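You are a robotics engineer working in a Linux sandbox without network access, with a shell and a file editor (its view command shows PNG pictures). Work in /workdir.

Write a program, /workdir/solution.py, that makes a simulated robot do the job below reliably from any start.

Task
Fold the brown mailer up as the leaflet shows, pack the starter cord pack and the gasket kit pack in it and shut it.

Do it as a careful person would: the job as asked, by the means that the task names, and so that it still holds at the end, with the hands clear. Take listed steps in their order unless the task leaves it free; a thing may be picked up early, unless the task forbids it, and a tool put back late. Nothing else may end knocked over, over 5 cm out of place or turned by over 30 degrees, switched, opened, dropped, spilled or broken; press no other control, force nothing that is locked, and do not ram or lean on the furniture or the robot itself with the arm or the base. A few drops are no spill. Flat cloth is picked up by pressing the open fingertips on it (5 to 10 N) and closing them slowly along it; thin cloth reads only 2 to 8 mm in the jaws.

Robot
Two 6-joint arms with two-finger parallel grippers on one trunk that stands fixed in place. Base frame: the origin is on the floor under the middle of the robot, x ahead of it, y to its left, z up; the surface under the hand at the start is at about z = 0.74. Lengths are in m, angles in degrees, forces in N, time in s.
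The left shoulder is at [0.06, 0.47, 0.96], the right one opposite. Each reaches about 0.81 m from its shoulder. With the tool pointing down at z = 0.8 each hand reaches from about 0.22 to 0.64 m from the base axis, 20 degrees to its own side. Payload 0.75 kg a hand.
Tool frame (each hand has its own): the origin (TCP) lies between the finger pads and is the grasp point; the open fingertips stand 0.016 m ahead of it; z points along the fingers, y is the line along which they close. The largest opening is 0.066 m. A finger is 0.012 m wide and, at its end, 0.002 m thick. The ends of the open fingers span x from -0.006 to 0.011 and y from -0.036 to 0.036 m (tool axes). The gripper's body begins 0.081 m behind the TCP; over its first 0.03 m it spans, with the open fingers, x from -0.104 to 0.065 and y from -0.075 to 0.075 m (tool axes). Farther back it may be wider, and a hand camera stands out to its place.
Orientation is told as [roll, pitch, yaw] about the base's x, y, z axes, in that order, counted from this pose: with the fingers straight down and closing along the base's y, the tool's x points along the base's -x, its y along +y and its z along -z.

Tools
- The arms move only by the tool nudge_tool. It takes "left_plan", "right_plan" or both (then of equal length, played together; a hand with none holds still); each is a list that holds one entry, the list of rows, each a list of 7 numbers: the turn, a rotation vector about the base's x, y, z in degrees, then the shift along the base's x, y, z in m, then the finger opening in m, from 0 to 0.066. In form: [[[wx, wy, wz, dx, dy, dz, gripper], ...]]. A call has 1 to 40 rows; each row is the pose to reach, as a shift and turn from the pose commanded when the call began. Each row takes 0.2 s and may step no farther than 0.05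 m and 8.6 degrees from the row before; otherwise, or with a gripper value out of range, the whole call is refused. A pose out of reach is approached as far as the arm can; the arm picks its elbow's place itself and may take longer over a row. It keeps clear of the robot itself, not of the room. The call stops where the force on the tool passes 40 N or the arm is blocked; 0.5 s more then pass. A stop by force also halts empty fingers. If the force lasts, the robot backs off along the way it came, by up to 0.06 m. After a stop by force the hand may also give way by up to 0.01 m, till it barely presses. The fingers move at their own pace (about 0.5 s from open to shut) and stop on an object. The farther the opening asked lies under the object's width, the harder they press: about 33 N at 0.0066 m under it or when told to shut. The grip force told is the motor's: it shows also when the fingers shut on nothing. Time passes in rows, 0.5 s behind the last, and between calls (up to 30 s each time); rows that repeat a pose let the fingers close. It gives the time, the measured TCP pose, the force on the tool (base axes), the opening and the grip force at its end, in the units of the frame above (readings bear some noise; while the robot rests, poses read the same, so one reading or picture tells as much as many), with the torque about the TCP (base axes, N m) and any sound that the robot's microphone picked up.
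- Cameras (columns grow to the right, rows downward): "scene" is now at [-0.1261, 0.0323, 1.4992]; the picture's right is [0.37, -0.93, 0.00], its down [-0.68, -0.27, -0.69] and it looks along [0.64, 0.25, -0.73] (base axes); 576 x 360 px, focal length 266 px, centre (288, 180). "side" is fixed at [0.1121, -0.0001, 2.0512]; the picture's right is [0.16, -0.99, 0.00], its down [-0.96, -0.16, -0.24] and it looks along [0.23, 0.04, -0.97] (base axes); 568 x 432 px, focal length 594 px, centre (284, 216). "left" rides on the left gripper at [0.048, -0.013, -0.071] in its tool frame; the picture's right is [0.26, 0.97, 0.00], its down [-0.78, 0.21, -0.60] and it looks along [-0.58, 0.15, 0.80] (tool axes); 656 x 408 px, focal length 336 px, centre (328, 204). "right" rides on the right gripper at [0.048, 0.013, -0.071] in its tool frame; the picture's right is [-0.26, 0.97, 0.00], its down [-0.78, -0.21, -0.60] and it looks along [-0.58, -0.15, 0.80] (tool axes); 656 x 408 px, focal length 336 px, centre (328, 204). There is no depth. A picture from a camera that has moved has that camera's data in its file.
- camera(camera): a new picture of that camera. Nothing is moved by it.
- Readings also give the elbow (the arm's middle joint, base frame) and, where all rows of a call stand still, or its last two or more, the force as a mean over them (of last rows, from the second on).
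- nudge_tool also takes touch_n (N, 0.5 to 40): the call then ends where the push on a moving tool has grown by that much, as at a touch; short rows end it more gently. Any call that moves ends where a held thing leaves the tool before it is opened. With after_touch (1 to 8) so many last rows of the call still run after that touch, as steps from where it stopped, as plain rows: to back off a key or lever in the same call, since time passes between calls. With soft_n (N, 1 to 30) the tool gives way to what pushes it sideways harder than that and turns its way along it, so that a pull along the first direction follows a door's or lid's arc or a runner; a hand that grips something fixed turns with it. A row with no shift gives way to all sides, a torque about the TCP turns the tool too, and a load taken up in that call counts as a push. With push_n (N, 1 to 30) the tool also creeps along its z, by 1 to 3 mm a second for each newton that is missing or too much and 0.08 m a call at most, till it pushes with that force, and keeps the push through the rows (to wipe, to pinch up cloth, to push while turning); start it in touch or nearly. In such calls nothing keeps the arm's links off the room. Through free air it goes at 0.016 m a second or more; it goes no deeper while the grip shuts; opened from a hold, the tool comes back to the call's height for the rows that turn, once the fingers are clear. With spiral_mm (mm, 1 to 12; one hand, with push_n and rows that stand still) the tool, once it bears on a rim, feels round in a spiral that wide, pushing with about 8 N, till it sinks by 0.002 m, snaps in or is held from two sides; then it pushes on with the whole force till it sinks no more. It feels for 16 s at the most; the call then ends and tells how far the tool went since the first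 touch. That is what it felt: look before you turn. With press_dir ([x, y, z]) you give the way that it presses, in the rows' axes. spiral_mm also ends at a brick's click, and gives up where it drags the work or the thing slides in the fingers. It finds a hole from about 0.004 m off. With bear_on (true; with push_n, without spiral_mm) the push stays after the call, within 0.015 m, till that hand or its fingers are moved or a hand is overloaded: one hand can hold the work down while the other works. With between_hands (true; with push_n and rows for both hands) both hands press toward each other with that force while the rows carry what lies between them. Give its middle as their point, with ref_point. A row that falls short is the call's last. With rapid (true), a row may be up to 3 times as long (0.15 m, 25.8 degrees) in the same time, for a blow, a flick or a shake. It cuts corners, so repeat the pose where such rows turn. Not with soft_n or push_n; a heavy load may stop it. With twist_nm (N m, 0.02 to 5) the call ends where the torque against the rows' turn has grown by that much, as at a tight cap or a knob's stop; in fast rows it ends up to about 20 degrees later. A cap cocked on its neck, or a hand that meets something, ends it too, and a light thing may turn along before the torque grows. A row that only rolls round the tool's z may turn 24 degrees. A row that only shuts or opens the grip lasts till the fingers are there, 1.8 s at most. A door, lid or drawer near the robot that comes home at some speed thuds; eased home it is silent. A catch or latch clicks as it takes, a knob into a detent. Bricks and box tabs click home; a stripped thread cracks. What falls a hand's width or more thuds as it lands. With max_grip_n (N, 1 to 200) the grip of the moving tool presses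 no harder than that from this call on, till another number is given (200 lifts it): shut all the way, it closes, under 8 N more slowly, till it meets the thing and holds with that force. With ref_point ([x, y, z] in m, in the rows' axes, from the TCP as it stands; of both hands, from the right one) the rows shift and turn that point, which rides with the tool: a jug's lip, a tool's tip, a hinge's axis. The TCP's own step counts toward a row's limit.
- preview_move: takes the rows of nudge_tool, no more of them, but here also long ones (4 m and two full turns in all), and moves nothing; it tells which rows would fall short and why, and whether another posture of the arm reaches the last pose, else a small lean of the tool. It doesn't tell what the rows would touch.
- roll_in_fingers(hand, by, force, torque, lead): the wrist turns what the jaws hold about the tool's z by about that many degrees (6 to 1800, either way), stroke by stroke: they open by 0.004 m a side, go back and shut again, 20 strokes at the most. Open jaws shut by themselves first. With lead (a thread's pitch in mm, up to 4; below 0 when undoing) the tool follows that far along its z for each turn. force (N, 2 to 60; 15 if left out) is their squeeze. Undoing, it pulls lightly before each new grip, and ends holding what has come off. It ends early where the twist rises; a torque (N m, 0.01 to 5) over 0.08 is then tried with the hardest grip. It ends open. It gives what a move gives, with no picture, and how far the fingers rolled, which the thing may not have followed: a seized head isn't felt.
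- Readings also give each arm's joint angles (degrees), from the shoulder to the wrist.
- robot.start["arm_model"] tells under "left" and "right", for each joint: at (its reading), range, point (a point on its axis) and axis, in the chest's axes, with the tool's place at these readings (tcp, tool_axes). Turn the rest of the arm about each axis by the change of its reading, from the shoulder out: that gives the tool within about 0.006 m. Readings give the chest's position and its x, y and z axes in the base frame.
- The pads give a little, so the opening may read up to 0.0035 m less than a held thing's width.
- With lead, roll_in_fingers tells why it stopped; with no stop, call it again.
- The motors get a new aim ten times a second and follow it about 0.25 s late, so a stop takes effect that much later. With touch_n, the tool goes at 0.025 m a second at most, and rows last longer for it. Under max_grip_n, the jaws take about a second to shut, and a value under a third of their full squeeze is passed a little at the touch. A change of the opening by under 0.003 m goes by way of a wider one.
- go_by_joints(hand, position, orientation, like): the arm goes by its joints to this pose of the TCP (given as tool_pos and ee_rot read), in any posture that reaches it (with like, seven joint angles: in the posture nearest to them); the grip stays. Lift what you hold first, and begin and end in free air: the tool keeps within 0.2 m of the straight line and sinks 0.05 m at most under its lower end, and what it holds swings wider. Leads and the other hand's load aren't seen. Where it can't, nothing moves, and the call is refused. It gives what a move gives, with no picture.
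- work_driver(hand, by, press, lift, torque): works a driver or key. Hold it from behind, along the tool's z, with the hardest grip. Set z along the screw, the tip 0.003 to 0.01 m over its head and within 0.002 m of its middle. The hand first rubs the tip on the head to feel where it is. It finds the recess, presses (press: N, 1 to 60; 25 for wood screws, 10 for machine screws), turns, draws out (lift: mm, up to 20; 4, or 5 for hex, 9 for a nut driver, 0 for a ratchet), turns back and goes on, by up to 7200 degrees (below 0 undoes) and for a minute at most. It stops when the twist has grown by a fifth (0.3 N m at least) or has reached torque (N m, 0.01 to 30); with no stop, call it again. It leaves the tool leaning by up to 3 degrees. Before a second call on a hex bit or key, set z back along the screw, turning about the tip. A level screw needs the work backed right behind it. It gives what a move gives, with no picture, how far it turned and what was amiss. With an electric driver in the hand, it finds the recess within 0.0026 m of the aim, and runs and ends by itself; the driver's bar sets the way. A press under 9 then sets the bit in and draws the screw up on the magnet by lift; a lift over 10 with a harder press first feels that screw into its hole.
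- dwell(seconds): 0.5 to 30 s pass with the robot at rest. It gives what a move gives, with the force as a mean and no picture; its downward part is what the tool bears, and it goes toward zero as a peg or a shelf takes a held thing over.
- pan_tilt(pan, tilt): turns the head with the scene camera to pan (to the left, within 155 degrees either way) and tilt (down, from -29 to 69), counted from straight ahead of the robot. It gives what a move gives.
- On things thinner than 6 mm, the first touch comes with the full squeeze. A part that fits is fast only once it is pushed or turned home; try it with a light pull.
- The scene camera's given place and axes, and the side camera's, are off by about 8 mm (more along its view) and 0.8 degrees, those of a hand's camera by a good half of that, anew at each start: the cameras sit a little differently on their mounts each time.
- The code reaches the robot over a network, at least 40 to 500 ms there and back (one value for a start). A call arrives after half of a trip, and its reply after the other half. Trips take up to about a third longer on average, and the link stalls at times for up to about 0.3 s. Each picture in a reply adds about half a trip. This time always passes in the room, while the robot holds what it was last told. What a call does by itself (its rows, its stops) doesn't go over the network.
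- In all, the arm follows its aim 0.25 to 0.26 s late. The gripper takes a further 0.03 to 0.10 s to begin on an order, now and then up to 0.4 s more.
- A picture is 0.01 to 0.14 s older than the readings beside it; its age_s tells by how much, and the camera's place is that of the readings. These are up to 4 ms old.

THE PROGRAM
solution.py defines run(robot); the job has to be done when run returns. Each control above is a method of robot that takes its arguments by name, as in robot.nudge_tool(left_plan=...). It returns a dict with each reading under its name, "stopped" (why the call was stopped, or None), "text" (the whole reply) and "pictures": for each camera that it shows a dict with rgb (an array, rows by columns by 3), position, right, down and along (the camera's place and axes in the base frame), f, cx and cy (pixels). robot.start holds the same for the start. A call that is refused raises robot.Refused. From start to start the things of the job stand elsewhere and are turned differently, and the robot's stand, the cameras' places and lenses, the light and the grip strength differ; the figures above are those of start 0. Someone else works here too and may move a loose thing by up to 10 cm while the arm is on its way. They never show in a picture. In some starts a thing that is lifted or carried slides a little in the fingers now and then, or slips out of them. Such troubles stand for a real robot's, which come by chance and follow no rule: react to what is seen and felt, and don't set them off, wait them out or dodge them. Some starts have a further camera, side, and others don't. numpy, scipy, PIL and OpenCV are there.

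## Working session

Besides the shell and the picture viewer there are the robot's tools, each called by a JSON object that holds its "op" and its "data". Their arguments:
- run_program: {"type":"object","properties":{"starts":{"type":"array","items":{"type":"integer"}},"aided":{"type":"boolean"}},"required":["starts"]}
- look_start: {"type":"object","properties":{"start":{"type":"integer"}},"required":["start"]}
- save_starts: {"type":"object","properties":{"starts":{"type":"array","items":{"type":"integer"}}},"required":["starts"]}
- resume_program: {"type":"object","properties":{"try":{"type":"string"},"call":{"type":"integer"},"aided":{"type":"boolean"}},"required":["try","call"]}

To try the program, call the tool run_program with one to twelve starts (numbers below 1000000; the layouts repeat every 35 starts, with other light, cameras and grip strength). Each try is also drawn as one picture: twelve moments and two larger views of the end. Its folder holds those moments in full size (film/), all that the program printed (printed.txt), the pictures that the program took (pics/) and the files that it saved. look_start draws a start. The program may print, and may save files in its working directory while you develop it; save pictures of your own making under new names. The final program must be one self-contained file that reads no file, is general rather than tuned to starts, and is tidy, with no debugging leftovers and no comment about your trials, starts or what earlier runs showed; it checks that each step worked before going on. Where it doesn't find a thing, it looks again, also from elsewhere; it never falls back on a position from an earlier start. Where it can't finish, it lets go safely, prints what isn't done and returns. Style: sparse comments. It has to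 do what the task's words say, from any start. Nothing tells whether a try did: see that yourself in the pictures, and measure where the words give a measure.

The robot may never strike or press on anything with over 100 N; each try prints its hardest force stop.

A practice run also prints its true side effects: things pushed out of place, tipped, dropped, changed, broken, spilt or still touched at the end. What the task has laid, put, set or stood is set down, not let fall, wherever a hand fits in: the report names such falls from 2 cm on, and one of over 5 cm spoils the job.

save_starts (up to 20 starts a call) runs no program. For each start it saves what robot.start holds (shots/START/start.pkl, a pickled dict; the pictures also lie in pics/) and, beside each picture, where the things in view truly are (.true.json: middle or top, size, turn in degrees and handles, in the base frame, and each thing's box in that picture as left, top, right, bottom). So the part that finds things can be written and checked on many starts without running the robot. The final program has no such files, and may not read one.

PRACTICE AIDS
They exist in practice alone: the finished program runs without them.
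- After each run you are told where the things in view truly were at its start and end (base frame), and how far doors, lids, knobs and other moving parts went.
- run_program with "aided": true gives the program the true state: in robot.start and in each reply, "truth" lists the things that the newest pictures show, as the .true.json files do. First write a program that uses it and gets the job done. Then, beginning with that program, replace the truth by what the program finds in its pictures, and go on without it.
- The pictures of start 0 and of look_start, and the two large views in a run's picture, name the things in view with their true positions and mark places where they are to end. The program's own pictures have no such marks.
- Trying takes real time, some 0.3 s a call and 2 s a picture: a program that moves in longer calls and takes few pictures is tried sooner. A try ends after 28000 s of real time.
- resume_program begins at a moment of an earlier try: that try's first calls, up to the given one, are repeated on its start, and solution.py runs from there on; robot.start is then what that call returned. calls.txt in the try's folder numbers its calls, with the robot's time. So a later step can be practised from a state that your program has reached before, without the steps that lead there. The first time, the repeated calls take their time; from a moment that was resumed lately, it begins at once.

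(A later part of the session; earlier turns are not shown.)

View /tmp/ends.png

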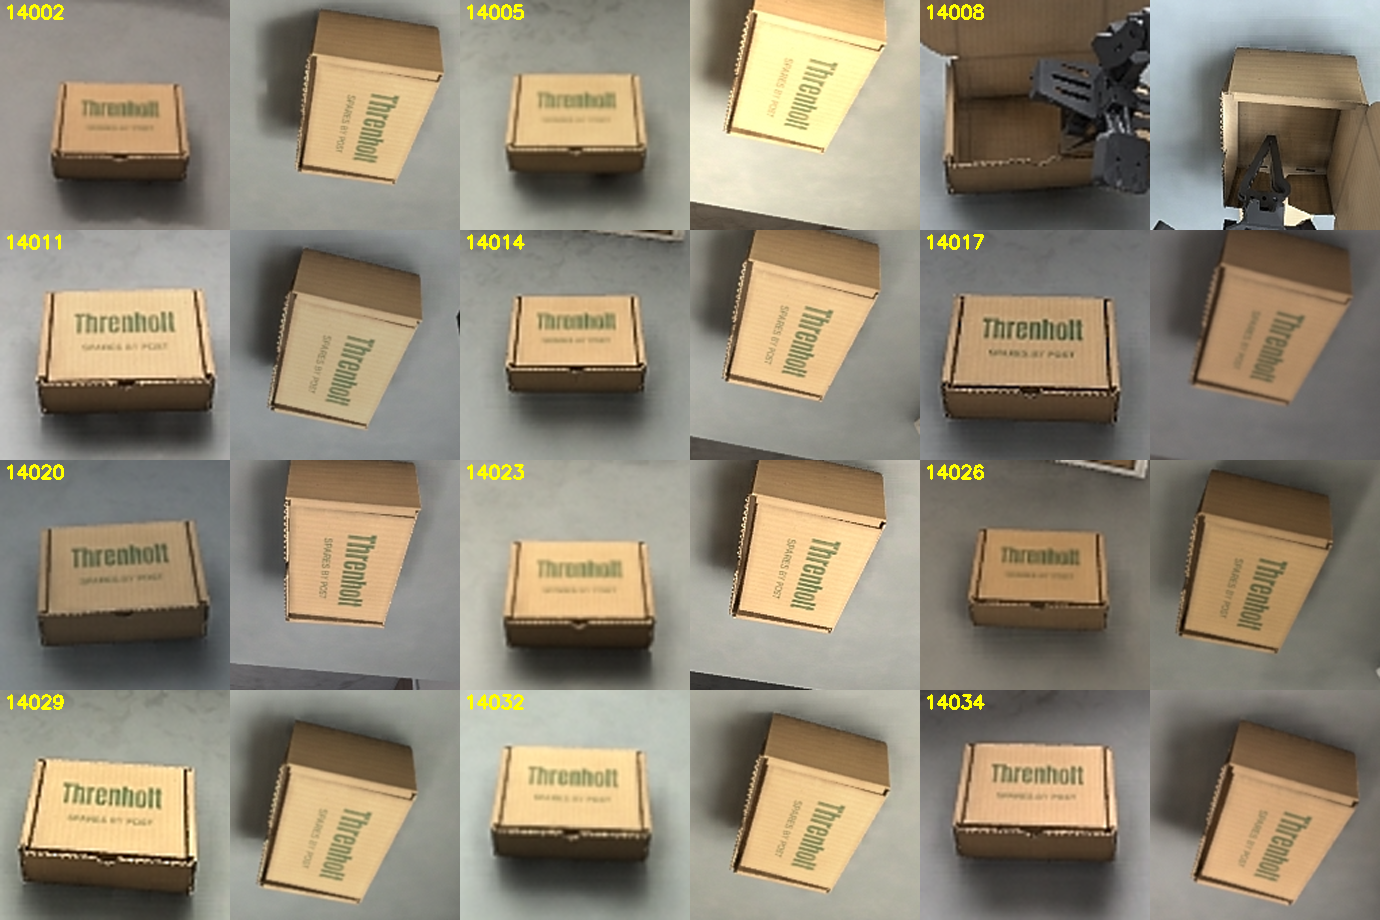

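{"op": "run_program", "data": {"starts": [17500,17503,17506,17508,17509,17512,17515,17518,17521,17524,17527,17530]}}

```text
start 17500: the program ran to its end; ended at 1123 s after 568 calls; force stops 1, the hardest at 40 N; side effects: none; picture: runs/088_start17500/film.png
truly, at the start (base frame, m): brown mailer middle [0.335, -0.009, 0.741], turned -92.0 degrees; starter cord pack middle [0.386, 0.281, 0.749], turned 69.0 degrees; brown mailer inside top [0.339, -0.009, 0.743], turned -92.0 degrees; gasket kit pack middle [0.473, -0.213, 0.749], turned 4.0 degrees; brown mailer right back ear middle [0.418, -0.127, 0.741], turned to 0.0 degrees (shut 90.0, open 0.0); brown mailer right outer wall middle [0.331, -0.134, 0.741], turned to -0.0 degrees (shut 90.0, open 0.0); brown mailer right wall top middle [0.33, -0.169, 0.741], turned to 0.0 degrees (shut 90.0, open 0.0); brown mailer right inner wall middle [0.329, -0.203, 0.741], turned to 0.0 degrees (shut 90.0, open 0.0); brown mailer left inner wall middle [0.341, 0.185, 0.741], turned to 0.0 degrees (shut 90.0, open 0.0); brown mailer right lid wing middle [0.506, -0.12, 0.741], turned to 0.0 degrees (shut 90.0, open 0.0); brown mailer left wall top middle [0.34, 0.151, 0.741], turned to 0.0 degrees (shut 90.0, open 0.0); brown mailer back wall middle [0.423, -0.012, 0.741], turned to -0.0 degrees (shut 90.0, open 0.0); brown mailer left back ear middle [0.425, 0.103, 0.741], turned to 0.0 degrees (shut 90.0, open 0.0); brown mailer left outer wall middle [0.339, 0.116, 0.741], turned to -0.0 degrees (shut 90.0, open 0.0); brown mailer right front ear middle [0.245, -0.121, 0.741], turned to -0.0 degrees (shut 90.0, open 0.0); brown mailer lid middle [0.509, -0.015, 0.741], turned to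 -0.0 degrees (shut 90.0, open 0.0)
truly, at the end (base frame, m): brown mailer middle [0.385, 0.005, 0.741], turned -93.0 degrees; starter cord pack middle [0.388, 0.04, 0.752], turned -2.0 degrees; brown mailer inside top [0.389, 0.005, 0.743], turned -93.0 degrees; gasket kit pack middle [0.387, -0.026, 0.752], turned -3.0 degrees; brown mailer left wall top middle [0.389, 0.095, 0.805], turned to 80.8 degrees (shut 90.0, open 0.0); brown mailer right wall top middle [0.381, -0.085, 0.805], turned to 80.9 degrees (shut 90.0, open 0.0); brown mailer left front ear middle [0.355, 0.097, 0.774], turned to 89.5 degrees (shut 90.0, open 0.0); brown mailer left outer wall middle [0.389, 0.099, 0.773], turned to 89.6 degrees (shut 90.0, open 0.0); brown mailer right outer wall middle [0.381, -0.088, 0.773], turned to 89.6 degrees (shut 90.0, open 0.0); brown mailer right front ear middle [0.347, -0.083, 0.774], turned to 89.5 degrees (shut 90.0, open 0.0); brown mailer left lid wing middle [0.391, 0.088, 0.779], turned to 89.0 degrees (shut 90.0, open 0.0); brown mailer right lid wing middle [0.384, -0.077, 0.779], turned to 89.0 degrees (shut 90.0, open 0.0); brown mailer left inner wall middle [0.389, 0.092, 0.775], turned to 98.5 degrees (shut 90.0, open 0.0); brown mailer right inner wall middle [0.382, -0.081, 0.775], turned to 98.4 degrees (shut 90.0, open 0.0); brown mailer right back ear middle [0.413, -0.086, 0.772], turned to 89.5 degrees (shut 90.0, open 0.0); brown mailer left back ear middle [0.421, 0.094, 0.772], turned to 89.5 degrees (shut 90.0, open 0.0)
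truly, parts that move: brown mailer right back ear turns from 90 (shut) to 0 (open) degrees: 0 at the start, -26 to 154.4 on the way, 89.5 at the end; brown mailer right outer wall turns from 90 (shut) to 0 (open) degrees: -0 at the start, -0 to 90.4 on the way, 89.6 at the end; brown mailer right wall top turns from 90 (shut) to 0 (open) degrees: 0 at the start, -0.1 to 97.5 on the way, 80.9 at the end; brown mailer right inner wall turns from 90 (shut) to 0 (open) degrees: 0 at the start, 0 to 110 on the way, 98.4 at the end; brown mailer left inner wall turns from 90 (shut) to 0 (open) degrees: 0 at the start, -0.5 to 109.2 on the way, 98.5 at the end; brown mailer right lid wing turns from 90 (shut) to 0 (open) degrees: 0 at the start, 0 to 94.8 on the way, 89 at the end; brown mailer left wall top turns from 90 (shut) to 0 (open) degrees: 0 at the start, -1.1 to 97.7 on the way, 80.8 at the end; brown mailer back wall turns from 90 (shut) to 0 (open) degrees: -0 at the start, -0 to 146.7 on the way, 90.1 at the end
Trying again: the left hand was stopped
The mailer is folded, packed and shut.

start 17503: the program ran to its end; ended at 1129 s after 514 calls; force stops 0; side effects: none; picture: runs/088_start17503/film.png
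truly, at the start (base frame, m): brown mailer middle [0.321, 0.088, 0.741], turned -70.0 degrees; starter cord pack middle [0.416, 0.424, 0.749], turned 105.0 degrees; brown mailer inside top [0.325, 0.089, 0.743], turned -70.0 degrees; gasket kit pack middle [0.343, -0.353, 0.749], turned -139.0 degrees; brown mailer right outer wall middle [0.364, -0.029, 0.741], turned to -0.0 degrees (shut 90.0, open 0.0); brown mailer right wall top middle [0.376, -0.062, 0.741], turned to 0.0 degrees (shut 90.0, open 0.0); brown mailer left lid wing middle [0.448, 0.247, 0.741], turned to 0.0 degrees (shut 90.0, open 0.0); brown mailer right inner wall middle [0.388, -0.094, 0.741], turned to 0.0 degrees (shut 90.0, open 0.0); brown mailer right front ear middle [0.28, -0.05, 0.741], turned to -0.0 degrees (shut 90.0, open 0.0); brown mailer left back ear middle [0.362, 0.226, 0.741], turned to 0.0 degrees (shut 90.0, open 0.0); brown mailer right back ear middle [0.442, 0.01, 0.741], turned to 0.0 degrees (shut 90.0, open 0.0); brown mailer front wall middle [0.239, 0.057, 0.741], turned to 0.0 degrees (shut 90.0, open 0.0); brown mailer lid middle [0.485, 0.148, 0.741], turned to -0.0 degrees (shut 90.0, open 0.0); brown mailer back wall middle [0.404, 0.118, 0.741], turned to -0.0 degrees (shut 90.0, open 0.0); brown mailer tuck flap middle [0.562, 0.177, 0.741], turned to -0.0 degrees (shut 90.0, open 0.0); brown mailer left wall top middle [0.265, 0.238, 0.741], turned to 0.0 degrees (shut 90.0, open 0.0)
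truly, at the end (base frame, m): brown mailer middle [0.389, 0.001, 0.741], turned -90.0 degrees; starter cord pack middle [0.39, 0.032, 0.752], turned 0.0 degrees; gasket kit pack middle [0.394, -0.03, 0.752], turned -1.0 degrees; brown mailer right wall top middle [0.389, -0.089, 0.805], turned to 79.5 degrees (shut 90.0, open 0.0); brown mailer left wall top middle [0.389, 0.091, 0.805], turned to 80.5 degrees (shut 90.0, open 0.0); brown mailer right front ear middle [0.355, -0.089, 0.773], turned to 89.5 degrees (shut 90.0, open 0.0); brown mailer right outer wall middle [0.389, -0.093, 0.773], turned to 89.6 degrees (shut 90.0, open 0.0); brown mailer right lid wing middle [0.391, -0.081, 0.779], turned to 89.0 degrees (shut 90.0, open 0.0); brown mailer right inner wall middle [0.389, -0.085, 0.775], turned to 99.7 degrees (shut 90.0, open 0.0); brown mailer left front ear middle [0.355, 0.091, 0.773], turned to 89.5 degrees (shut 90.0, open 0.0); brown mailer left outer wall middle [0.389, 0.094, 0.773], turned to 89.6 degrees (shut 90.0, open 0.0); brown mailer left lid wing middle [0.391, 0.083, 0.779], turned to 89.0 degrees (shut 90.0, open 0.0); brown mailer left inner wall middle [0.389, 0.087, 0.775], turned to 98.8 degrees (shut 90.0, open 0.0); brown mailer left back ear middle [0.421, 0.091, 0.772], turned to 89.5 degrees (shut 90.0, open 0.0); brown mailer lid middle [0.39, 0.001, 0.802], turned to 92.1 degrees (shut 90.0, open 0.0); brown mailer front wall middle [0.33, 0.001, 0.773], turned to 85.6 degrees (shut 90.0, open 0.0)
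truly, parts that move: brown mailer right outer wall turns from 90 (shut) to 0 (open) degrees: -0 at the start, -0 to 90.3 on the way, 89.6 at the end; brown mailer right wall top turns from 90 (shut) to 0 (open) degrees: 0 at the start, -1.2 to 97.1 on the way, 79.5 at the end; brown mailer left lid wing turns from 90 (shut) to 0 (open) degrees: 0 at the start, -0.6 to 101.6 on the way, 89 at the end; brown mailer right inner wall turns from 90 (shut) to 0 (open) degrees: 0 at the start, -0.1 to 112.7 on the way, 99.7 at the end; brown mailer right front ear turns from 90 (shut) to 0 (open) degrees: -0 at the start, -26.3 to 150.8 on the way, 89.5 at the end; brown mailer left back ear turns from 90 (shut) to 0 (open) degrees: 0 at the start, -27.8 to 155.1 on the way, 89.5 at the end; brown mailer right back ear turns from 90 (shut) to 0 (open) degrees: 0 at the start, -27.8 to 154.4 on the way, 89.5 at the end; brown mailer front wall turns from 90 (shut) to 0 (open) degrees: 0 at the start, 0 to 145.6 on the way, 85.6 at the end
The mailer is folded, packed and shut.

start 17506: the program ran to its end; ended at 1032 s after 534 calls; force stops 1, the hardest at 40 N; side effects: none; picture: runs/088_start17506/film.png
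truly, at the start (base frame, m): brown mailer middle [0.307, -0.008, 0.741], turned -72.0 degrees; starter cord pack middle [0.44, 0.313, 0.749], turned 151.0 degrees; brown mailer inside top [0.311, -0.007, 0.743], turned -72.0 degrees; gasket kit pack middle [0.507, -0.186, 0.749], turned -82.0 degrees; brown mailer left back ear middle [0.354, 0.128, 0.741], turned to 0.0 degrees (shut 90.0, open 0.0); brown mailer left lid wing middle [0.441, 0.146, 0.741], turned to 0.0 degrees (shut 90.0, open 0.0); brown mailer left inner wall middle [0.247, 0.176, 0.741], turned to 0.0 degrees (shut 90.0, open 0.0); brown mailer left wall top middle [0.258, 0.144, 0.741], turned to 0.0 degrees (shut 90.0, open 0.0); brown mailer left outer wall middle [0.269, 0.111, 0.741], turned to -0.0 degrees (shut 90.0, open 0.0); brown mailer lid middle [0.473, 0.046, 0.741], turned to -0.0 degrees (shut 90.0, open 0.0); brown mailer back wall middle [0.391, 0.019, 0.741], turned to -0.0 degrees (shut 90.0, open 0.0); brown mailer tuck flap middle [0.552, 0.071, 0.741], turned to -0.0 degrees (shut 90.0, open 0.0); brown mailer left front ear middle [0.189, 0.074, 0.741], turned to -0.0 degrees (shut 90.0, open 0.0); brown mailer front wall middle [0.224, -0.035, 0.741], turned to 0.0 degrees (shut 90.0, open 0.0); brown mailer right lid wing middle [0.506, -0.054, 0.741], turned to 0.0 degrees (shut 90.0, open 0.0); brown mailer right back ear middle [0.425, -0.091, 0.741], turned to 0.0 degrees (shut 90.0, open 0.0)
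truly, at the end (base frame, m): brown mailer middle [0.387, 0.006, 0.741], turned -92.0 degrees; starter cord pack middle [0.391, 0.04, 0.752], turned -2.0 degrees; brown mailer inside top [0.391, 0.006, 0.743], turned -92.0 degrees; gasket kit pack middle [0.392, -0.025, 0.752], turned -1.0 degrees; brown mailer left wall top middle [0.39, 0.096, 0.805], turned to 79.6 degrees (shut 90.0, open 0.0); brown mailer right wall top middle [0.384, -0.084, 0.805], turned to 79.9 degrees (shut 90.0, open 0.0); brown mailer left front ear middle [0.356, 0.097, 0.774], turned to 89.5 degrees (shut 90.0, open 0.0); brown mailer left outer wall middle [0.39, 0.1, 0.773], turned to 89.6 degrees (shut 90.0, open 0.0); brown mailer left lid wing middle [0.391, 0.089, 0.779], turned to 89.0 degrees (shut 90.0, open 0.0); brown mailer left inner wall middle [0.389, 0.093, 0.775], turned to 99.6 degrees (shut 90.0, open 0.0); brown mailer right outer wall middle [0.384, -0.087, 0.773], turned to 89.6 degrees (shut 90.0, open 0.0); brown mailer right front ear middle [0.35, -0.083, 0.774], turned to 89.5 degrees (shut 90.0, open 0.0); brown mailer left back ear middle [0.421, 0.095, 0.771], turned to 89.5 degrees (shut 90.0, open 0.0); brown mailer right lid wing middle [0.386, -0.076, 0.779], turned to 89.0 degrees (shut 90.0, open 0.0); brown mailer right inner wall middle [0.384, -0.08, 0.775], turned to 99.4 degrees (shut 90.0, open 0.0); brown mailer right back ear middle [0.415, -0.085, 0.771], turned to 89.5 degrees (shut 90.0, open 0.0)
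truly, parts that move: brown mailer left back ear turns from 90 (shut) to 0 (open) degrees: 0 at the start, -28.9 to 154.2 on the way, 89.5 at the end; brown mailer left lid wing turns from 90 (shut) to 0 (open) degrees: 0 at the start, -0.8 to 97.2 on the way, 89 at the end; brown mailer left inner wall turns from 90 (shut) to 0 (open) degrees: 0 at the start, 0 to 112.3 on the way, 99.6 at the end; brown mailer left wall top turns from 90 (shut) to 0 (open) degrees: 0 at the start, 0 to 97.7 on the way, 79.6 at the end; brown mailer left outer wall turns from 90 (shut) to 0 (open) degrees: -0 at the start, -0.1 to 90.4 on the way, 89.6 at the end; brown mailer lid turns from 90 (shut) to 0 (open) degrees: -0 at the start, -0.8 to 92 on the way, 91.9 at the end; brown mailer back wall turns from 90 (shut) to 0 (open) degrees: -0 at the start, -0 to 148.1 on the way, 90.5 at the end; brown mailer tuck flap turns from 90 (shut) to 0 (open) degrees: -0 at the start, -0 to 104.8 on the way, 87.5 at the end
The mailer is folded, packed and shut.

start 17508: the program ran to its end; ended at 1077 s after 540 calls; force stops 1, the hardest at 40 N; side effects: none; picture: runs/088_start17508/film.png
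truly, at the start (base frame, m): brown mailer middle [0.357, 0.003, 0.741], turned -51.0 degrees; starter cord pack middle [0.529, 0.333, 0.749], turned -154.0 degrees; brown mailer inside top [0.36, 0.006, 0.743], turned -51.0 degrees; gasket kit pack middle [0.384, -0.287, 0.749], turned -1.0 degrees; brown mailer left back ear middle [0.353, 0.147, 0.741], turned to 0.0 degrees (shut 90.0, open 0.0); brown mailer left outer wall middle [0.279, 0.101, 0.741], turned to -0.0 degrees (shut 90.0, open 0.0); brown mailer left wall top middle [0.257, 0.128, 0.741], turned to 0.0 degrees (shut 90.0, open 0.0); brown mailer left inner wall middle [0.235, 0.155, 0.741], turned to 0.0 degrees (shut 90.0, open 0.0); brown mailer left lid wing middle [0.427, 0.195, 0.741], turned to 0.0 degrees (shut 90.0, open 0.0); brown mailer back wall middle [0.426, 0.058, 0.741], turned to -0.0 degrees (shut 90.0, open 0.0); brown mailer left front ear middle [0.217, 0.039, 0.741], turned to -0.0 degrees (shut 90.0, open 0.0); brown mailer lid middle [0.493, 0.112, 0.741], turned to -0.0 degrees (shut 90.0, open 0.0); brown mailer front wall middle [0.288, -0.051, 0.741], turned to 0.0 degrees (shut 90.0, open 0.0); brown mailer right front ear middle [0.361, -0.141, 0.741], turned to -0.0 degrees (shut 90.0, open 0.0); brown mailer tuck flap middle [0.558, 0.164, 0.741], turned to -0.0 degrees (shut 90.0, open 0.0); brown mailer right back ear middle [0.496, -0.032, 0.741], turned to 0.0 degrees (shut 90.0, open 0.0)
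truly, at the end (base frame, m): brown mailer middle [0.397, -0.002, 0.741], turned -89.0 degrees; starter cord pack middle [0.397, 0.032, 0.752], turned -179.0 degrees; brown mailer inside top [0.401, -0.002, 0.743], turned -89.0 degrees; gasket kit pack middle [0.4, -0.033, 0.752], turned 0.0 degrees; brown mailer right wall top middle [0.398, -0.092, 0.805], turned to 80.2 degrees (shut 90.0, open 0.0); brown mailer left wall top middle [0.396, 0.088, 0.805], turned to 80.4 degrees (shut 90.0, open 0.0); brown mailer right front ear middle [0.364, -0.092, 0.773], turned to 89.5 degrees (shut 90.0, open 0.0); brown mailer left front ear middle [0.362, 0.088, 0.773], turned to 89.5 degrees (shut 90.0, open 0.0); brown mailer right outer wall middle [0.398, -0.095, 0.773], turned to 89.6 degrees (shut 90.0, open 0.0); brown mailer left outer wall middle [0.396, 0.092, 0.773], turned to 89.6 degrees (shut 90.0, open 0.0); brown mailer right lid wing middle [0.4, -0.084, 0.779], turned to 89.0 degrees (shut 90.0, open 0.0); brown mailer right inner wall middle [0.398, -0.088, 0.775], turned to 99.1 degrees (shut 90.0, open 0.0); brown mailer left lid wing middle [0.399, 0.081, 0.779], turned to 89.0 degrees (shut 90.0, open 0.0); brown mailer left inner wall middle [0.396, 0.085, 0.775], turned to 98.8 degrees (shut 90.0, open 0.0); brown mailer left back ear middle [0.427, 0.089, 0.772], turned to 89.5 degrees (shut 90.0, open 0.0); brown mailer right back ear middle [0.429, -0.092, 0.772], turned to 89.5 degrees (shut 90.0, open 0.0)
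truly, parts that move: brown mailer left back ear turns from 90 (shut) to 0 (open) degrees: 0 at the start, -24.2 to 155.3 on the way, 89.5 at the end; brown mailer left outer wall turns from 90 (shut) to 0 (open) degrees: -0 at the start, -0 to 90 on the way, 89.6 at the end; brown mailer left wall top turns from 90 (shut) to 0 (open) degrees: 0 at the start, -0.1 to 97 on the way, 80.4 at the end; brown mailer left inner wall turns from 90 (shut) to 0 (open) degrees: 0 at the start, 0 to 110.6 on the way, 98.8 at the end; brown mailer left lid wing turns from 90 (shut) to 0 (open) degrees: 0 at the start, -0.3 to 99.3 on the way, 89 at the end; brown mailer back wall turns from 90 (shut) to 0 (open) degrees: -0 at the start, -0 to 145.8 on the way, 89.4 at the end; brown mailer left front ear turns from 90 (shut) to 0 (open) degrees: -0 at the start, -19 to 153.6 on the way, 89.5 at the end; brown mailer lid turns from 90 (shut) to 0 (open) degrees: -0 at the start, -0.9 to 93.1 on the way, 93 at the end
The mailer is folded, packed and shut.

start 17509: the program ran to its end; ended at 1134 s after 556 calls; force stops 0; side effects: none; picture: runs/088_start17509/film.png
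truly, at the start (base frame, m): brown mailer middle [0.301, 0.116, 0.741], turned -123.0 degrees; starter cord pack middle [0.53, 0.222, 0.749], turned 137.0 degrees; brown mailer inside top [0.304, 0.114, 0.743], turned -123.0 degrees; gasket kit pack middle [0.335, -0.16, 0.749], turned 153.0 degrees; brown mailer left inner wall middle [0.405, 0.279, 0.741], turned to 0.0 degrees (shut 90.0, open 0.0); brown mailer left wall top middle [0.387, 0.251, 0.741], turned to 0.0 degrees (shut 90.0, open 0.0); brown mailer left outer wall middle [0.368, 0.221, 0.741], turned to -0.0 degrees (shut 90.0, open 0.0); brown mailer right lid wing middle [0.392, -0.067, 0.741], turned to 0.0 degrees (shut 90.0, open 0.0); brown mailer right back ear middle [0.312, -0.028, 0.741], turned to 0.0 degrees (shut 90.0, open 0.0); brown mailer left back ear middle [0.436, 0.166, 0.741], turned to 0.0 degrees (shut 90.0, open 0.0); brown mailer left front ear middle [0.29, 0.259, 0.741], turned to -0.0 degrees (shut 90.0, open 0.0); brown mailer right outer wall middle [0.234, 0.01, 0.741], turned to -0.0 degrees (shut 90.0, open 0.0); brown mailer right wall top middle [0.215, -0.019, 0.741], turned to 0.0 degrees (shut 90.0, open 0.0); brown mailer lid middle [0.448, 0.022, 0.741], turned to -0.0 degrees (shut 90.0, open 0.0); brown mailer back wall middle [0.375, 0.068, 0.741], turned to -0.0 degrees (shut 90.0, open 0.0); brown mailer right inner wall middle [0.197, -0.048, 0.741], turned to 0.0 degrees (shut 90.0, open 0.0)
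truly, at the end (base frame, m): brown mailer middle [0.385, 0.006, 0.741], turned -91.0 degrees; starter cord pack middle [0.387, 0.04, 0.752], turned -1.0 degrees; brown mailer inside top [0.389, 0.006, 0.743], turned -91.0 degrees; gasket kit pack middle [0.388, -0.025, 0.752], turned 180.0 degrees; brown mailer left wall top middle [0.386, 0.096, 0.805], turned to 80.3 degrees (shut 90.0, open 0.0); brown mailer right wall top middle [0.384, -0.084, 0.805], turned to 80.5 degrees (shut 90.0, open 0.0); brown mailer left front ear middle [0.352, 0.097, 0.774], turned to 89.5 degrees (shut 90.0, open 0.0); brown mailer left outer wall middle [0.386, 0.1, 0.773], turned to 89.6 degrees (shut 90.0, open 0.0); brown mailer right outer wall middle [0.384, -0.087, 0.773], turned to 89.6 degrees (shut 90.0, open 0.0); brown mailer right front ear middle [0.35, -0.084, 0.774], turned to 89.5 degrees (shut 90.0, open 0.0); brown mailer left lid wing middle [0.389, 0.089, 0.779], turned to 89.0 degrees (shut 90.0, open 0.0); brown mailer left inner wall middle [0.386, 0.093, 0.775], turned to 98.9 degrees (shut 90.0, open 0.0); brown mailer right lid wing middle [0.387, -0.076, 0.779], turned to 89.0 degrees (shut 90.0, open 0.0); brown mailer right inner wall middle [0.384, -0.08, 0.775], turned to 98.8 degrees (shut 90.0, open 0.0); brown mailer left back ear middle [0.418, 0.096, 0.772], turned to 89.5 degrees (shut 90.0, open 0.0); brown mailer right back ear middle [0.416, -0.084, 0.772], turned to 89.5 degrees (shut 90.0, open 0.0)
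truly, parts that move: brown mailer left inner wall turns from 90 (shut) to 0 (open) degrees: 0 at the start, -0.1 to 109 on the way, 98.9 at the end; brown mailer left wall top turns from 90 (shut) to 0 (open) degrees: 0 at the start, -1 to 97.5 on the way, 80.3 at the end; brown mailer left outer wall turns from 90 (shut) to 0 (open) degrees: -0 at the start, -0.1 to 90.4 on the way, 89.6 at the end; brown mailer right lid wing turns from 90 (shut) to 0 (open) degrees: 0 at the start, 0 to 99.3 on the way, 89 at the end; brown mailer right back ear turns from 90 (shut) to 0 (open) degrees: 0 at the start, -24.2 to 154.3 on the way, 89.5 at the end; brown mailer left back ear turns from 90 (shut) to 0 (open) degrees: 0 at the start, -22 to 158.3 on the way, 89.5 at the end; brown mailer left front ear turns from 90 (shut) to 0 (open) degrees: -0 at the start, -25.8 to 152.8 on the way, 89.5 at the end; brown mailer right outer wall turns from 90 (shut) to 0 (open) degrees: -0 at the start, -0.2 to 90.3 on the way, 89.6 at the end
Trying again: the left hand was stopped
The mailer is folded, packed and shut.

start 17512: the program ran to its end; ended at 1104 s after 513 calls; force stops 1, the hardest at 40 N; side effects: none; picture: runs/088_start17512/film.png
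truly, at the start (base frame, m): brown mailer middle [0.305, 0.128, 0.741], turned -60.0 degrees; starter cord pack middle [0.411, 0.549, 0.749], turned 107.0 degrees; brown mailer inside top [0.308, 0.13, 0.743], turned -60.0 degrees; gasket kit pack middle [0.516, -0.208, 0.749], turned 25.0 degrees; brown mailer left lid wing middle [0.403, 0.307, 0.741], turned to 0.0 degrees (shut 90.0, open 0.0); brown mailer left back ear middle [0.322, 0.271, 0.741], turned to 0.0 degrees (shut 90.0, open 0.0); brown mailer tuck flap middle [0.527, 0.257, 0.741], turned to -0.0 degrees (shut 90.0, open 0.0); brown mailer lid middle [0.455, 0.216, 0.741], turned to -0.0 degrees (shut 90.0, open 0.0); brown mailer right front ear middle [0.287, -0.015, 0.741], turned to -0.0 degrees (shut 90.0, open 0.0); brown mailer right outer wall middle [0.367, 0.02, 0.741], turned to -0.0 degrees (shut 90.0, open 0.0); brown mailer right wall top middle [0.385, -0.01, 0.741], turned to 0.0 degrees (shut 90.0, open 0.0); brown mailer front wall middle [0.229, 0.084, 0.741], turned to 0.0 degrees (shut 90.0, open 0.0); brown mailer right inner wall middle [0.402, -0.04, 0.741], turned to 0.0 degrees (shut 90.0, open 0.0); brown mailer back wall middle [0.381, 0.172, 0.741], turned to -0.0 degrees (shut 90.0, open 0.0); brown mailer left wall top middle [0.224, 0.266, 0.741], turned to 0.0 degrees (shut 90.0, open 0.0); brown mailer left inner wall middle [0.207, 0.296, 0.741], turned to 0.0 degrees (shut 90.0, open 0.0)
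truly, at the end (base frame, m): brown mailer middle [0.4, 0.004, 0.741], turned -92.0 degrees; starter cord pack middle [0.404, 0.038, 0.752], turned -3.0 degrees; brown mailer inside top [0.404, 0.003, 0.743], turned -92.0 degrees; gasket kit pack middle [0.406, -0.029, 0.752], turned 177.0 degrees; brown mailer right wall top middle [0.397, -0.087, 0.805], turned to 80.3 degrees (shut 90.0, open 0.0); brown mailer left wall top middle [0.403, 0.094, 0.805], turned to 80.0 degrees (shut 90.0, open 0.0); brown mailer left front ear middle [0.37, 0.095, 0.773], turned to 89.5 degrees (shut 90.0, open 0.0); brown mailer right front ear middle [0.363, -0.085, 0.773], turned to 89.5 degrees (shut 90.0, open 0.0); brown mailer right outer wall middle [0.397, -0.09, 0.773], turned to 89.6 degrees (shut 90.0, open 0.0); brown mailer left outer wall middle [0.404, 0.097, 0.773], turned to 89.6 degrees (shut 90.0, open 0.0); brown mailer right lid wing middle [0.398, -0.079, 0.779], turned to 89.0 degrees (shut 90.0, open 0.0); brown mailer left lid wing middle [0.404, 0.086, 0.779], turned to 89.0 degrees (shut 90.0, open 0.0); brown mailer right inner wall middle [0.397, -0.083, 0.775], turned to 99.0 degrees (shut 90.0, open 0.0); brown mailer left inner wall middle [0.403, 0.09, 0.775], turned to 99.3 degrees (shut 90.0, open 0.0); brown mailer right back ear middle [0.428, -0.088, 0.771], turned to 89.5 degrees (shut 90.0, open 0.0); brown mailer left back ear middle [0.434, 0.092, 0.771], turned to 89.5 degrees (shut 90.0, open 0.0)
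truly, parts that move: brown mailer left lid wing turns from 90 (shut) to 0 (open) degrees: 0 at the start, -31.2 to 99.8 on the way, 89 at the end; brown mailer left back ear turns from 90 (shut) to 0 (open) degrees: 0 at the start, -23.4 to 154.9 on the way, 89.5 at the end; brown mailer tuck flap turns from 90 (shut) to 0 (open) degrees: -0 at the start, -0 to 104.9 on the way, 87.8 at the end; brown mailer lid turns from 90 (shut) to 0 (open) degrees: -0 at the start, -1.4 to 91.6 on the way, 91.6 at the end; brown mailer right front ear turns from 90 (shut) to 0 (open) degrees: -0 at the start, -26.4 to 150.2 on the way, 89.5 at the end; brown mailer right outer wall turns from 90 (shut) to 0 (open) degrees: -0 at the start, -0 to 90.4 on the way, 89.6 at the end; brown mailer right wall top turns from 90 (shut) to 0 (open) degrees: 0 at the start, 0 to 96.6 on the way, 80.3 at the end; brown mailer front wall turns from 90 (shut) to 0 (open) degrees: 0 at the start, 0 to 145.2 on the way, 85.6 at the end
The mailer is folded, packed and shut.

start 17515: the program ran to its end; ended at 1079 s after 514 calls; force stops 2, the hardest at 40 N; side effects: none; picture: runs/088_start17515/film.png
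truly, at the start (base frame, m): brown mailer middle [0.295, 0.172, 0.741], turned -102.0 degrees; starter cord pack middle [0.457, 0.436, 0.749], turned -151.0 degrees; brown mailer inside top [0.299, 0.171, 0.743], turned -102.0 degrees; gasket kit pack middle [0.466, -0.096, 0.749], turned 81.0 degrees; brown mailer right wall top middle [0.262, 0.015, 0.741], turned to 0.0 degrees (shut 90.0, open 0.0); brown mailer right outer wall middle [0.269, 0.049, 0.741], turned to -0.0 degrees (shut 90.0, open 0.0); brown mailer right inner wall middle [0.254, -0.018, 0.741], turned to 0.0 degrees (shut 90.0, open 0.0); brown mailer right back ear middle [0.356, 0.041, 0.741], turned to 0.0 degrees (shut 90.0, open 0.0); brown mailer right front ear middle [0.186, 0.077, 0.741], turned to -0.0 degrees (shut 90.0, open 0.0); brown mailer right lid wing middle [0.444, 0.032, 0.741], turned to 0.0 degrees (shut 90.0, open 0.0); brown mailer back wall middle [0.381, 0.153, 0.741], turned to -0.0 degrees (shut 90.0, open 0.0); brown mailer front wall middle [0.209, 0.19, 0.741], turned to 0.0 degrees (shut 90.0, open 0.0); brown mailer lid middle [0.466, 0.135, 0.741], turned to -0.0 degrees (shut 90.0, open 0.0); brown mailer left inner wall middle [0.335, 0.362, 0.741], turned to 0.0 degrees (shut 90.0, open 0.0); brown mailer left wall top middle [0.328, 0.328, 0.741], turned to 0.0 degrees (shut 90.0, open 0.0); brown mailer left outer wall middle [0.321, 0.294, 0.741], turned to -0.0 degrees (shut 90.0, open 0.0)
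truly, at the end (base frame, m): brown mailer middle [0.395, 0.006, 0.741], turned -91.0 degrees; starter cord pack middle [0.398, 0.04, 0.752], turned 179.0 degrees; gasket kit pack middle [0.401, -0.026, 0.752], turned 179.0 degrees; brown mailer left wall top middle [0.395, 0.096, 0.805], turned to 80.3 degrees (shut 90.0, open 0.0); brown mailer right wall top middle [0.394, -0.085, 0.805], turned to 80.2 degrees (shut 90.0, open 0.0); brown mailer left front ear middle [0.362, 0.096, 0.774], turned to 89.5 degrees (shut 90.0, open 0.0); brown mailer left outer wall middle [0.396, 0.099, 0.773], turned to 89.6 degrees (shut 90.0, open 0.0); brown mailer left lid wing middle [0.397, 0.088, 0.779], turned to 89.0 degrees (shut 90.0, open 0.0); brown mailer left inner wall middle [0.395, 0.092, 0.775], turned to 99.0 degrees (shut 90.0, open 0.0); brown mailer right front ear middle [0.36, -0.084, 0.774], turned to 89.5 degrees (shut 90.0, open 0.0); brown mailer right outer wall middle [0.394, -0.088, 0.773], turned to 89.6 degrees (shut 90.0, open 0.0); brown mailer right lid wing middle [0.396, -0.077, 0.779], turned to 89.0 degrees (shut 90.0, open 0.0); brown mailer left back ear middle [0.427, 0.095, 0.771], turned to 89.5 degrees (shut 90.0, open 0.0); brown mailer right inner wall middle [0.394, -0.081, 0.775], turned to 99.1 degrees (shut 90.0, open 0.0); brown mailer lid middle [0.396, 0.006, 0.802], turned to 92.1 degrees (shut 90.0, open 0.0); brown mailer front wall middle [0.336, 0.006, 0.773], turned to 85.5 degrees (shut 90.0, open 0.0)
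truly, parts that move: brown mailer right wall top turns from 90 (shut) to 0 (open) degrees: 0 at the start, 0 to 97.8 on the way, 80.2 at the end; brown mailer right outer wall turns from 90 (shut) to 0 (open) degrees: -0 at the start, -0 to 90.4 on the way, 89.6 at the end; brown mailer right inner wall turns from 90 (shut) to 0 (open) degrees: 0 at the start, 0 to 112.6 on the way, 99.1 at the end; brown mailer right back ear turns from 90 (shut) to 0 (open) degrees: 0 at the start, -28.1 to 153.5 on the way, 89.5 at the end; brown mailer right front ear turns from 90 (shut) to 0 (open) degrees: -0 at the start, -20.8 to 151.5 on the way, 89.5 at the end; brown mailer right lid wing turns from 90 (shut) to 0 (open) degrees: 0 at the start, 0 to 95.1 on the way, 89 at the end; brown mailer back wall turns from 90 (shut) to 0 (open) degrees: -0 at the start, -0 to 147.8 on the way, 90.4 at the end; brown mailer front wall turns from 90 (shut) to 0 (open) degrees: 0 at the start, 0 to 145.5 on the way, 85.5 at the end
The mailer is folded, packed and shut.

start 17518: the program ran to its end; ended at 1172 s after 535 calls; force stops 0; side effects: none; picture: runs/088_start17518/film.png
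truly, at the start (base frame, m): brown mailer middle [0.258, -0.01, 0.741], turned -64.0 degrees; starter cord pack middle [0.411, 0.306, 0.749], turned 67.0 degrees; brown mailer inside top [0.261, -0.009, 0.743], turned -64.0 degrees; gasket kit pack middle [0.482, -0.265, 0.749], turned 4.0 degrees; brown mailer left back ear middle [0.285, 0.131, 0.741], turned to 0.0 degrees (shut 90.0, open 0.0); brown mailer left lid wing middle [0.368, 0.161, 0.741], turned to 0.0 degrees (shut 90.0, open 0.0); brown mailer back wall middle [0.337, 0.028, 0.741], turned to -0.0 degrees (shut 90.0, open 0.0); brown mailer right inner wall middle [0.343, -0.185, 0.741], turned to 0.0 degrees (shut 90.0, open 0.0); brown mailer lid middle [0.414, 0.066, 0.741], turned to -0.0 degrees (shut 90.0, open 0.0); brown mailer right wall top middle [0.328, -0.154, 0.741], turned to 0.0 degrees (shut 90.0, open 0.0); brown mailer right outer wall middle [0.313, -0.123, 0.741], turned to -0.0 degrees (shut 90.0, open 0.0); brown mailer right back ear middle [0.386, -0.076, 0.741], turned to 0.0 degrees (shut 90.0, open 0.0); brown mailer left outer wall middle [0.203, 0.102, 0.741], turned to -0.0 degrees (shut 90.0, open 0.0); brown mailer left wall top middle [0.187, 0.133, 0.741], turned to 0.0 degrees (shut 90.0, open 0.0); brown mailer tuck flap middle [0.489, 0.103, 0.741], turned to -0.0 degrees (shut 90.0, open 0.0); brown mailer right front ear middle [0.23, -0.152, 0.741], turned to -0.0 degrees (shut 90.0, open 0.0)
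truly, at the end (base frame, m): brown mailer middle [0.389, 0.006, 0.741], turned -91.0 degrees; starter cord pack middle [0.391, 0.039, 0.752], turned -1.0 degrees; gasket kit pack middle [0.393, -0.026, 0.752], turned -1.0 degrees; brown mailer left wall top middle [0.39, 0.096, 0.805], turned to 80.2 degrees (shut 90.0, open 0.0); brown mailer right wall top middle [0.388, -0.084, 0.805], turned to 80.2 degrees (shut 90.0, open 0.0); brown mailer left front ear middle [0.356, 0.097, 0.773], turned to 89.5 degrees (shut 90.0, open 0.0); brown mailer left outer wall middle [0.39, 0.1, 0.773], turned to 89.6 degrees (shut 90.0, open 0.0); brown mailer left lid wing middle [0.391, 0.088, 0.779], turned to 89.0 degrees (shut 90.0, open 0.0); brown mailer left inner wall middle [0.39, 0.093, 0.775], turned to 99.1 degrees (shut 90.0, open 0.0); brown mailer left back ear middle [0.421, 0.096, 0.771], turned to 89.5 degrees (shut 90.0, open 0.0); brown mailer right outer wall middle [0.388, -0.087, 0.773], turned to 89.6 degrees (shut 90.0, open 0.0); brown mailer right front ear middle [0.354, -0.084, 0.773], turned to 89.5 degrees (shut 90.0, open 0.0); brown mailer right lid wing middle [0.389, -0.076, 0.779], turned to 89.1 degrees (shut 90.0, open 0.0); brown mailer right inner wall middle [0.388, -0.08, 0.775], turned to 99.1 degrees (shut 90.0, open 0.0); brown mailer right back ear middle [0.419, -0.084, 0.771], turned to 89.5 degrees (shut 90.0, open 0.0); brown mailer lid middle [0.389, 0.006, 0.802], turned to 91.5 degrees (shut 90.0, open 0.0)
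truly, parts that move: brown mailer left back ear turns from 90 (shut) to 0 (open) degrees: 0 at the start, -27.8 to 156.1 on the way, 89.5 at the end; brown mailer left lid wing turns from 90 (shut) to 0 (open) degrees: 0 at the start, -0.4 to 94 on the way, 89 at the end; brown mailer back wall turns from 90 (shut) to 0 (open) degrees: -0 at the start, -0 to 148 on the way, 90.9 at the end; brown mailer right inner wall turns from 90 (shut) to 0 (open) degrees: 0 at the start, 0 to 110.1 on the way, 99.1 at the end; brown mailer lid turns from 90 (shut) to 0 (open) degrees: -0 at the start, -0.8 to 91.5 on the way, 91.5 at the end; brown mailer right wall top turns from 90 (shut) to 0 (open) degrees: 0 at the start, 0 to 97.8 on the way, 80.2 at the end; brown mailer right outer wall turns from 90 (shut) to 0 (open) degrees: -0 at the start, -0 to 90.4 on the way, 89.6 at the end; brown mailer right back ear turns from 90 (shut) to 0 (open) degrees: 0 at the start, -27.8 to 153.6 on the way, 89.5 at the end
The mailer is folded, packed and shut.

start 17521: the program ran to its end; ended at 1159 s after 541 calls; force stops 0; side effects: none; picture: runs/088_start17521/film.png
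truly, at the start (base frame, m): brown mailer middle [0.323, -0.021, 0.741], turned -91.0 degrees; starter cord pack middle [0.474, 0.273, 0.749], turned 131.0 degrees; brown mailer inside top [0.327, -0.021, 0.743], turned -91.0 degrees; gasket kit pack middle [0.506, -0.216, 0.749], turned -143.0 degrees; brown mailer right outer wall middle [0.321, -0.146, 0.741], turned to -0.0 degrees (shut 90.0, open 0.0); brown mailer right wall top middle [0.32, -0.18, 0.741], turned to 0.0 degrees (shut 90.0, open 0.0); brown mailer right inner wall middle [0.32, -0.215, 0.741], turned to 0.0 degrees (shut 90.0, open 0.0); brown mailer left wall top middle [0.326, 0.139, 0.741], turned to 0.0 degrees (shut 90.0, open 0.0); brown mailer left inner wall middle [0.326, 0.174, 0.741], turned to 0.0 degrees (shut 90.0, open 0.0); brown mailer right back ear middle [0.408, -0.137, 0.741], turned to 0.0 degrees (shut 90.0, open 0.0); brown mailer left outer wall middle [0.325, 0.104, 0.741], turned to -0.0 degrees (shut 90.0, open 0.0); brown mailer right front ear middle [0.234, -0.134, 0.741], turned to -0.0 degrees (shut 90.0, open 0.0); brown mailer left front ear middle [0.238, 0.096, 0.741], turned to -0.0 degrees (shut 90.0, open 0.0); brown mailer left back ear middle [0.412, 0.093, 0.741], turned to 0.0 degrees (shut 90.0, open 0.0); brown mailer back wall middle [0.411, -0.022, 0.741], turned to -0.0 degrees (shut 90.0, open 0.0); brown mailer front wall middle [0.235, -0.019, 0.741], turned to 0.0 degrees (shut 90.0, open 0.0)
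truly, at the end (base frame, m): brown mailer middle [0.393, 0.001, 0.741], turned -91.0 degrees; starter cord pack middle [0.397, 0.037, 0.752], turned -2.0 degrees; brown mailer inside top [0.397, 0.001, 0.743], turned -91.0 degrees; gasket kit pack middle [0.398, -0.03, 0.752], turned -1.0 degrees; brown mailer left wall top middle [0.394, 0.092, 0.805], turned to 80.9 degrees (shut 90.0, open 0.0); brown mailer right wall top middle [0.392, -0.089, 0.805], turned to 80.0 degrees (shut 90.0, open 0.0); brown mailer left front ear middle [0.36, 0.092, 0.773], turned to 89.5 degrees (shut 90.0, open 0.0); brown mailer left outer wall middle [0.394, 0.095, 0.773], turned to 89.6 degrees (shut 90.0, open 0.0); brown mailer left lid wing middle [0.395, 0.084, 0.779], turned to 89.0 degrees (shut 90.0, open 0.0); brown mailer left inner wall middle [0.394, 0.088, 0.775], turned to 98.4 degrees (shut 90.0, open 0.0); brown mailer right front ear middle [0.358, -0.088, 0.773], turned to 89.5 degrees (shut 90.0, open 0.0); brown mailer right outer wall middle [0.391, -0.092, 0.773], turned to 89.6 degrees (shut 90.0, open 0.0); brown mailer right lid wing middle [0.393, -0.081, 0.779], turned to 89.0 degrees (shut 90.0, open 0.0); brown mailer right inner wall middle [0.392, -0.085, 0.775], turned to 99.3 degrees (shut 90.0, open 0.0); brown mailer left back ear middle [0.425, 0.091, 0.771], turned to 89.5 degrees (shut 90.0, open 0.0); brown mailer lid middle [0.393, 0.001, 0.802], turned to 91.6 degrees (shut 90.0, open 0.0)
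truly, parts that move: brown mailer right outer wall turns from 90 (shut) to 0 (open) degrees: -0 at the start, -0 to 90 on the way, 89.6 at the end; brown mailer right wall top turns from 90 (shut) to 0 (open) degrees: 0 at the start, 0 to 97.5 on the way, 80 at the end; brown mailer right inner wall turns from 90 (shut) to 0 (open) degrees: 0 at the start, 0 to 111.8 on the way, 99.3 at the end; brown mailer left wall top turns from 90 (shut) to 0 (open) degrees: 0 at the start, -0.1 to 98.8 on the way, 80.9 at the end; brown mailer left inner wall turns from 90 (shut) to 0 (open) degrees: 0 at the start, -0.2 to 108.1 on the way, 98.4 at the end; brown mailer right back ear turns from 90 (shut) to 0 (open) degrees: 0 at the start, -28.2 to 152.2 on the way, 89.5 at the end; brown mailer left outer wall turns from 90 (shut) to 0 (open) degrees: -0 at the start, -0 to 90.4 on the way, 89.6 at the end; brown mailer right front ear turns from 90 (shut) to 0 (open) degrees: -0 at the start, -20.6 to 152.3 on the way, 89.5 at the end
The mailer is folded, packed and shut.

start 17524: the program ran to its end; ended at 1278 s after 555 calls; force stops 1, the hardest at 40 N; side effects: none; picture: runs/088_start17524/film.png
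truly, at the start (base frame, m): brown mailer middle [0.352, 0.043, 0.741], turned -95.0 degrees; starter cord pack middle [0.503, 0.281, 0.749], turned -27.0 degrees; brown mailer inside top [0.356, 0.043, 0.743], turned -95.0 degrees; gasket kit pack middle [0.513, -0.238, 0.749], turned 101.0 degrees; brown mailer left outer wall middle [0.363, 0.167, 0.741], turned to -0.0 degrees (shut 90.0, open 0.0); brown mailer left front ear middle [0.276, 0.166, 0.741], turned to -0.0 degrees (shut 90.0, open 0.0); brown mailer left wall top middle [0.367, 0.202, 0.741], turned to 0.0 degrees (shut 90.0, open 0.0); brown mailer left inner wall middle [0.37, 0.236, 0.741], turned to 0.0 degrees (shut 90.0, open 0.0); brown mailer left back ear middle [0.449, 0.149, 0.741], turned to 0.0 degrees (shut 90.0, open 0.0); brown mailer front wall middle [0.264, 0.051, 0.741], turned to 0.0 degrees (shut 90.0, open 0.0); brown mailer right wall top middle [0.336, -0.116, 0.741], turned to 0.0 degrees (shut 90.0, open 0.0); brown mailer right inner wall middle [0.333, -0.15, 0.741], turned to 0.0 degrees (shut 90.0, open 0.0); brown mailer right outer wall middle [0.34, -0.081, 0.741], turned to -0.0 degrees (shut 90.0, open 0.0); brown mailer right front ear middle [0.254, -0.063, 0.741], turned to -0.0 degrees (shut 90.0, open 0.0); brown mailer right back ear middle [0.427, -0.08, 0.741], turned to 0.0 degrees (shut 90.0, open 0.0); brown mailer back wall middle [0.439, 0.035, 0.741], turned to -0.0 degrees (shut 90.0, open 0.0)
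truly, at the end (base frame, m): brown mailer middle [0.389, 0.003, 0.741], turned -94.0 degrees; starter cord pack middle [0.394, 0.036, 0.752], turned 176.0 degrees; gasket kit pack middle [0.39, -0.03, 0.752], turned 176.0 degrees; brown mailer right wall top middle [0.382, -0.087, 0.805], turned to 80.3 degrees (shut 90.0, open 0.0); brown mailer left wall top middle [0.396, 0.092, 0.805], turned to 80.5 degrees (shut 90.0, open 0.0); brown mailer right outer wall middle [0.382, -0.091, 0.773], turned to 89.6 degrees (shut 90.0, open 0.0); brown mailer right front ear middle [0.348, -0.085, 0.773], turned to 89.5 degrees (shut 90.0, open 0.0); brown mailer right lid wing middle [0.384, -0.08, 0.779], turned to 89.0 degrees (shut 90.0, open 0.0); brown mailer right inner wall middle [0.382, -0.084, 0.775], turned to 98.9 degrees (shut 90.0, open 0.0); brown mailer left front ear middle [0.362, 0.095, 0.773], turned to 89.5 degrees (shut 90.0, open 0.0); brown mailer left outer wall middle [0.396, 0.096, 0.773], turned to 89.6 degrees (shut 90.0, open 0.0); brown mailer left lid wing middle [0.397, 0.085, 0.779], turned to 89.0 degrees (shut 90.0, open 0.0); brown mailer left inner wall middle [0.395, 0.089, 0.775], turned to 98.8 degrees (shut 90.0, open 0.0); brown mailer left back ear middle [0.427, 0.09, 0.772], turned to 89.5 degrees (shut 90.0, open 0.0); brown mailer lid middle [0.39, 0.002, 0.802], turned to 92.2 degrees (shut 90.0, open 0.0); brown mailer front wall middle [0.33, 0.007, 0.773], turned to 85.7 degrees (shut 90.0, open 0.0)
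truly, parts that move: brown mailer left outer wall turns from 90 (shut) to 0 (open) degrees: -0 at the start, -0 to 90.4 on the way, 89.6 at the end; brown mailer left front ear turns from 90 (shut) to 0 (open) degrees: -0 at the start, -26.1 to 154.2 on the way, 89.5 at the end; brown mailer left wall top turns from 90 (shut) to 0 (open) degrees: 0 at the start, -0.2 to 97.7 on the way, 80.5 at the end; brown mailer left inner wall turns from 90 (shut) to 0 (open) degrees: 0 at the start, -0.1 to 111.5 on the way, 98.8 at the end; brown mailer left back ear turns from 90 (shut) to 0 (open) degrees: 0 at the start, -27.8 to 155.7 on the way, 89.5 at the end; brown mailer front wall turns from 90 (shut) to 0 (open) degrees: 0 at the start, 0 to 145.3 on the way, 85.7 at the end; brown mailer right wall top turns from 90 (shut) to 0 (open) degrees: 0 at the start, -0.1 to 97.4 on the way, 80.3 at the end; brown mailer right inner wall turns from 90 (shut) to 0 (open) degrees: 0 at the start, -0.1 to 111.6 on the way, 98.9 at the end
Trying again: the left hand was stopped
The mailer is folded, packed and shut.

start 17527: the program ran to its end; ended at 1022 s after 517 calls; force stops 0; side effects: none; picture: runs/088_start17527/film.png
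truly, at the start (base frame, m): brown mailer middle [0.273, -0.027, 0.741], turned -76.0 degrees; starter cord pack middle [0.458, 0.382, 0.749], turned -180.0 degrees; brown mailer inside top [0.277, -0.026, 0.743], turned -76.0 degrees; gasket kit pack middle [0.496, -0.176, 0.749], turned -139.0 degrees; brown mailer left lid wing middle [0.418, 0.117, 0.741], turned to 0.0 degrees (shut 90.0, open 0.0); brown mailer right outer wall middle [0.303, -0.149, 0.741], turned to -0.0 degrees (shut 90.0, open 0.0); brown mailer right back ear middle [0.385, -0.118, 0.741], turned to 0.0 degrees (shut 90.0, open 0.0); brown mailer left back ear middle [0.33, 0.105, 0.741], turned to 0.0 degrees (shut 90.0, open 0.0); brown mailer right wall top middle [0.312, -0.183, 0.741], turned to 0.0 degrees (shut 90.0, open 0.0); brown mailer right inner wall middle [0.32, -0.216, 0.741], turned to 0.0 degrees (shut 90.0, open 0.0); brown mailer back wall middle [0.359, -0.006, 0.741], turned to -0.0 degrees (shut 90.0, open 0.0); brown mailer right front ear middle [0.217, -0.16, 0.741], turned to -0.0 degrees (shut 90.0, open 0.0); brown mailer right lid wing middle [0.468, -0.088, 0.741], turned to 0.0 degrees (shut 90.0, open 0.0); brown mailer left wall top middle [0.235, 0.128, 0.741], turned to 0.0 degrees (shut 90.0, open 0.0); brown mailer left inner wall middle [0.227, 0.161, 0.741], turned to 0.0 degrees (shut 90.0, open 0.0); brown mailer left outer wall middle [0.243, 0.094, 0.741], turned to -0.0 degrees (shut 90.0, open 0.0)
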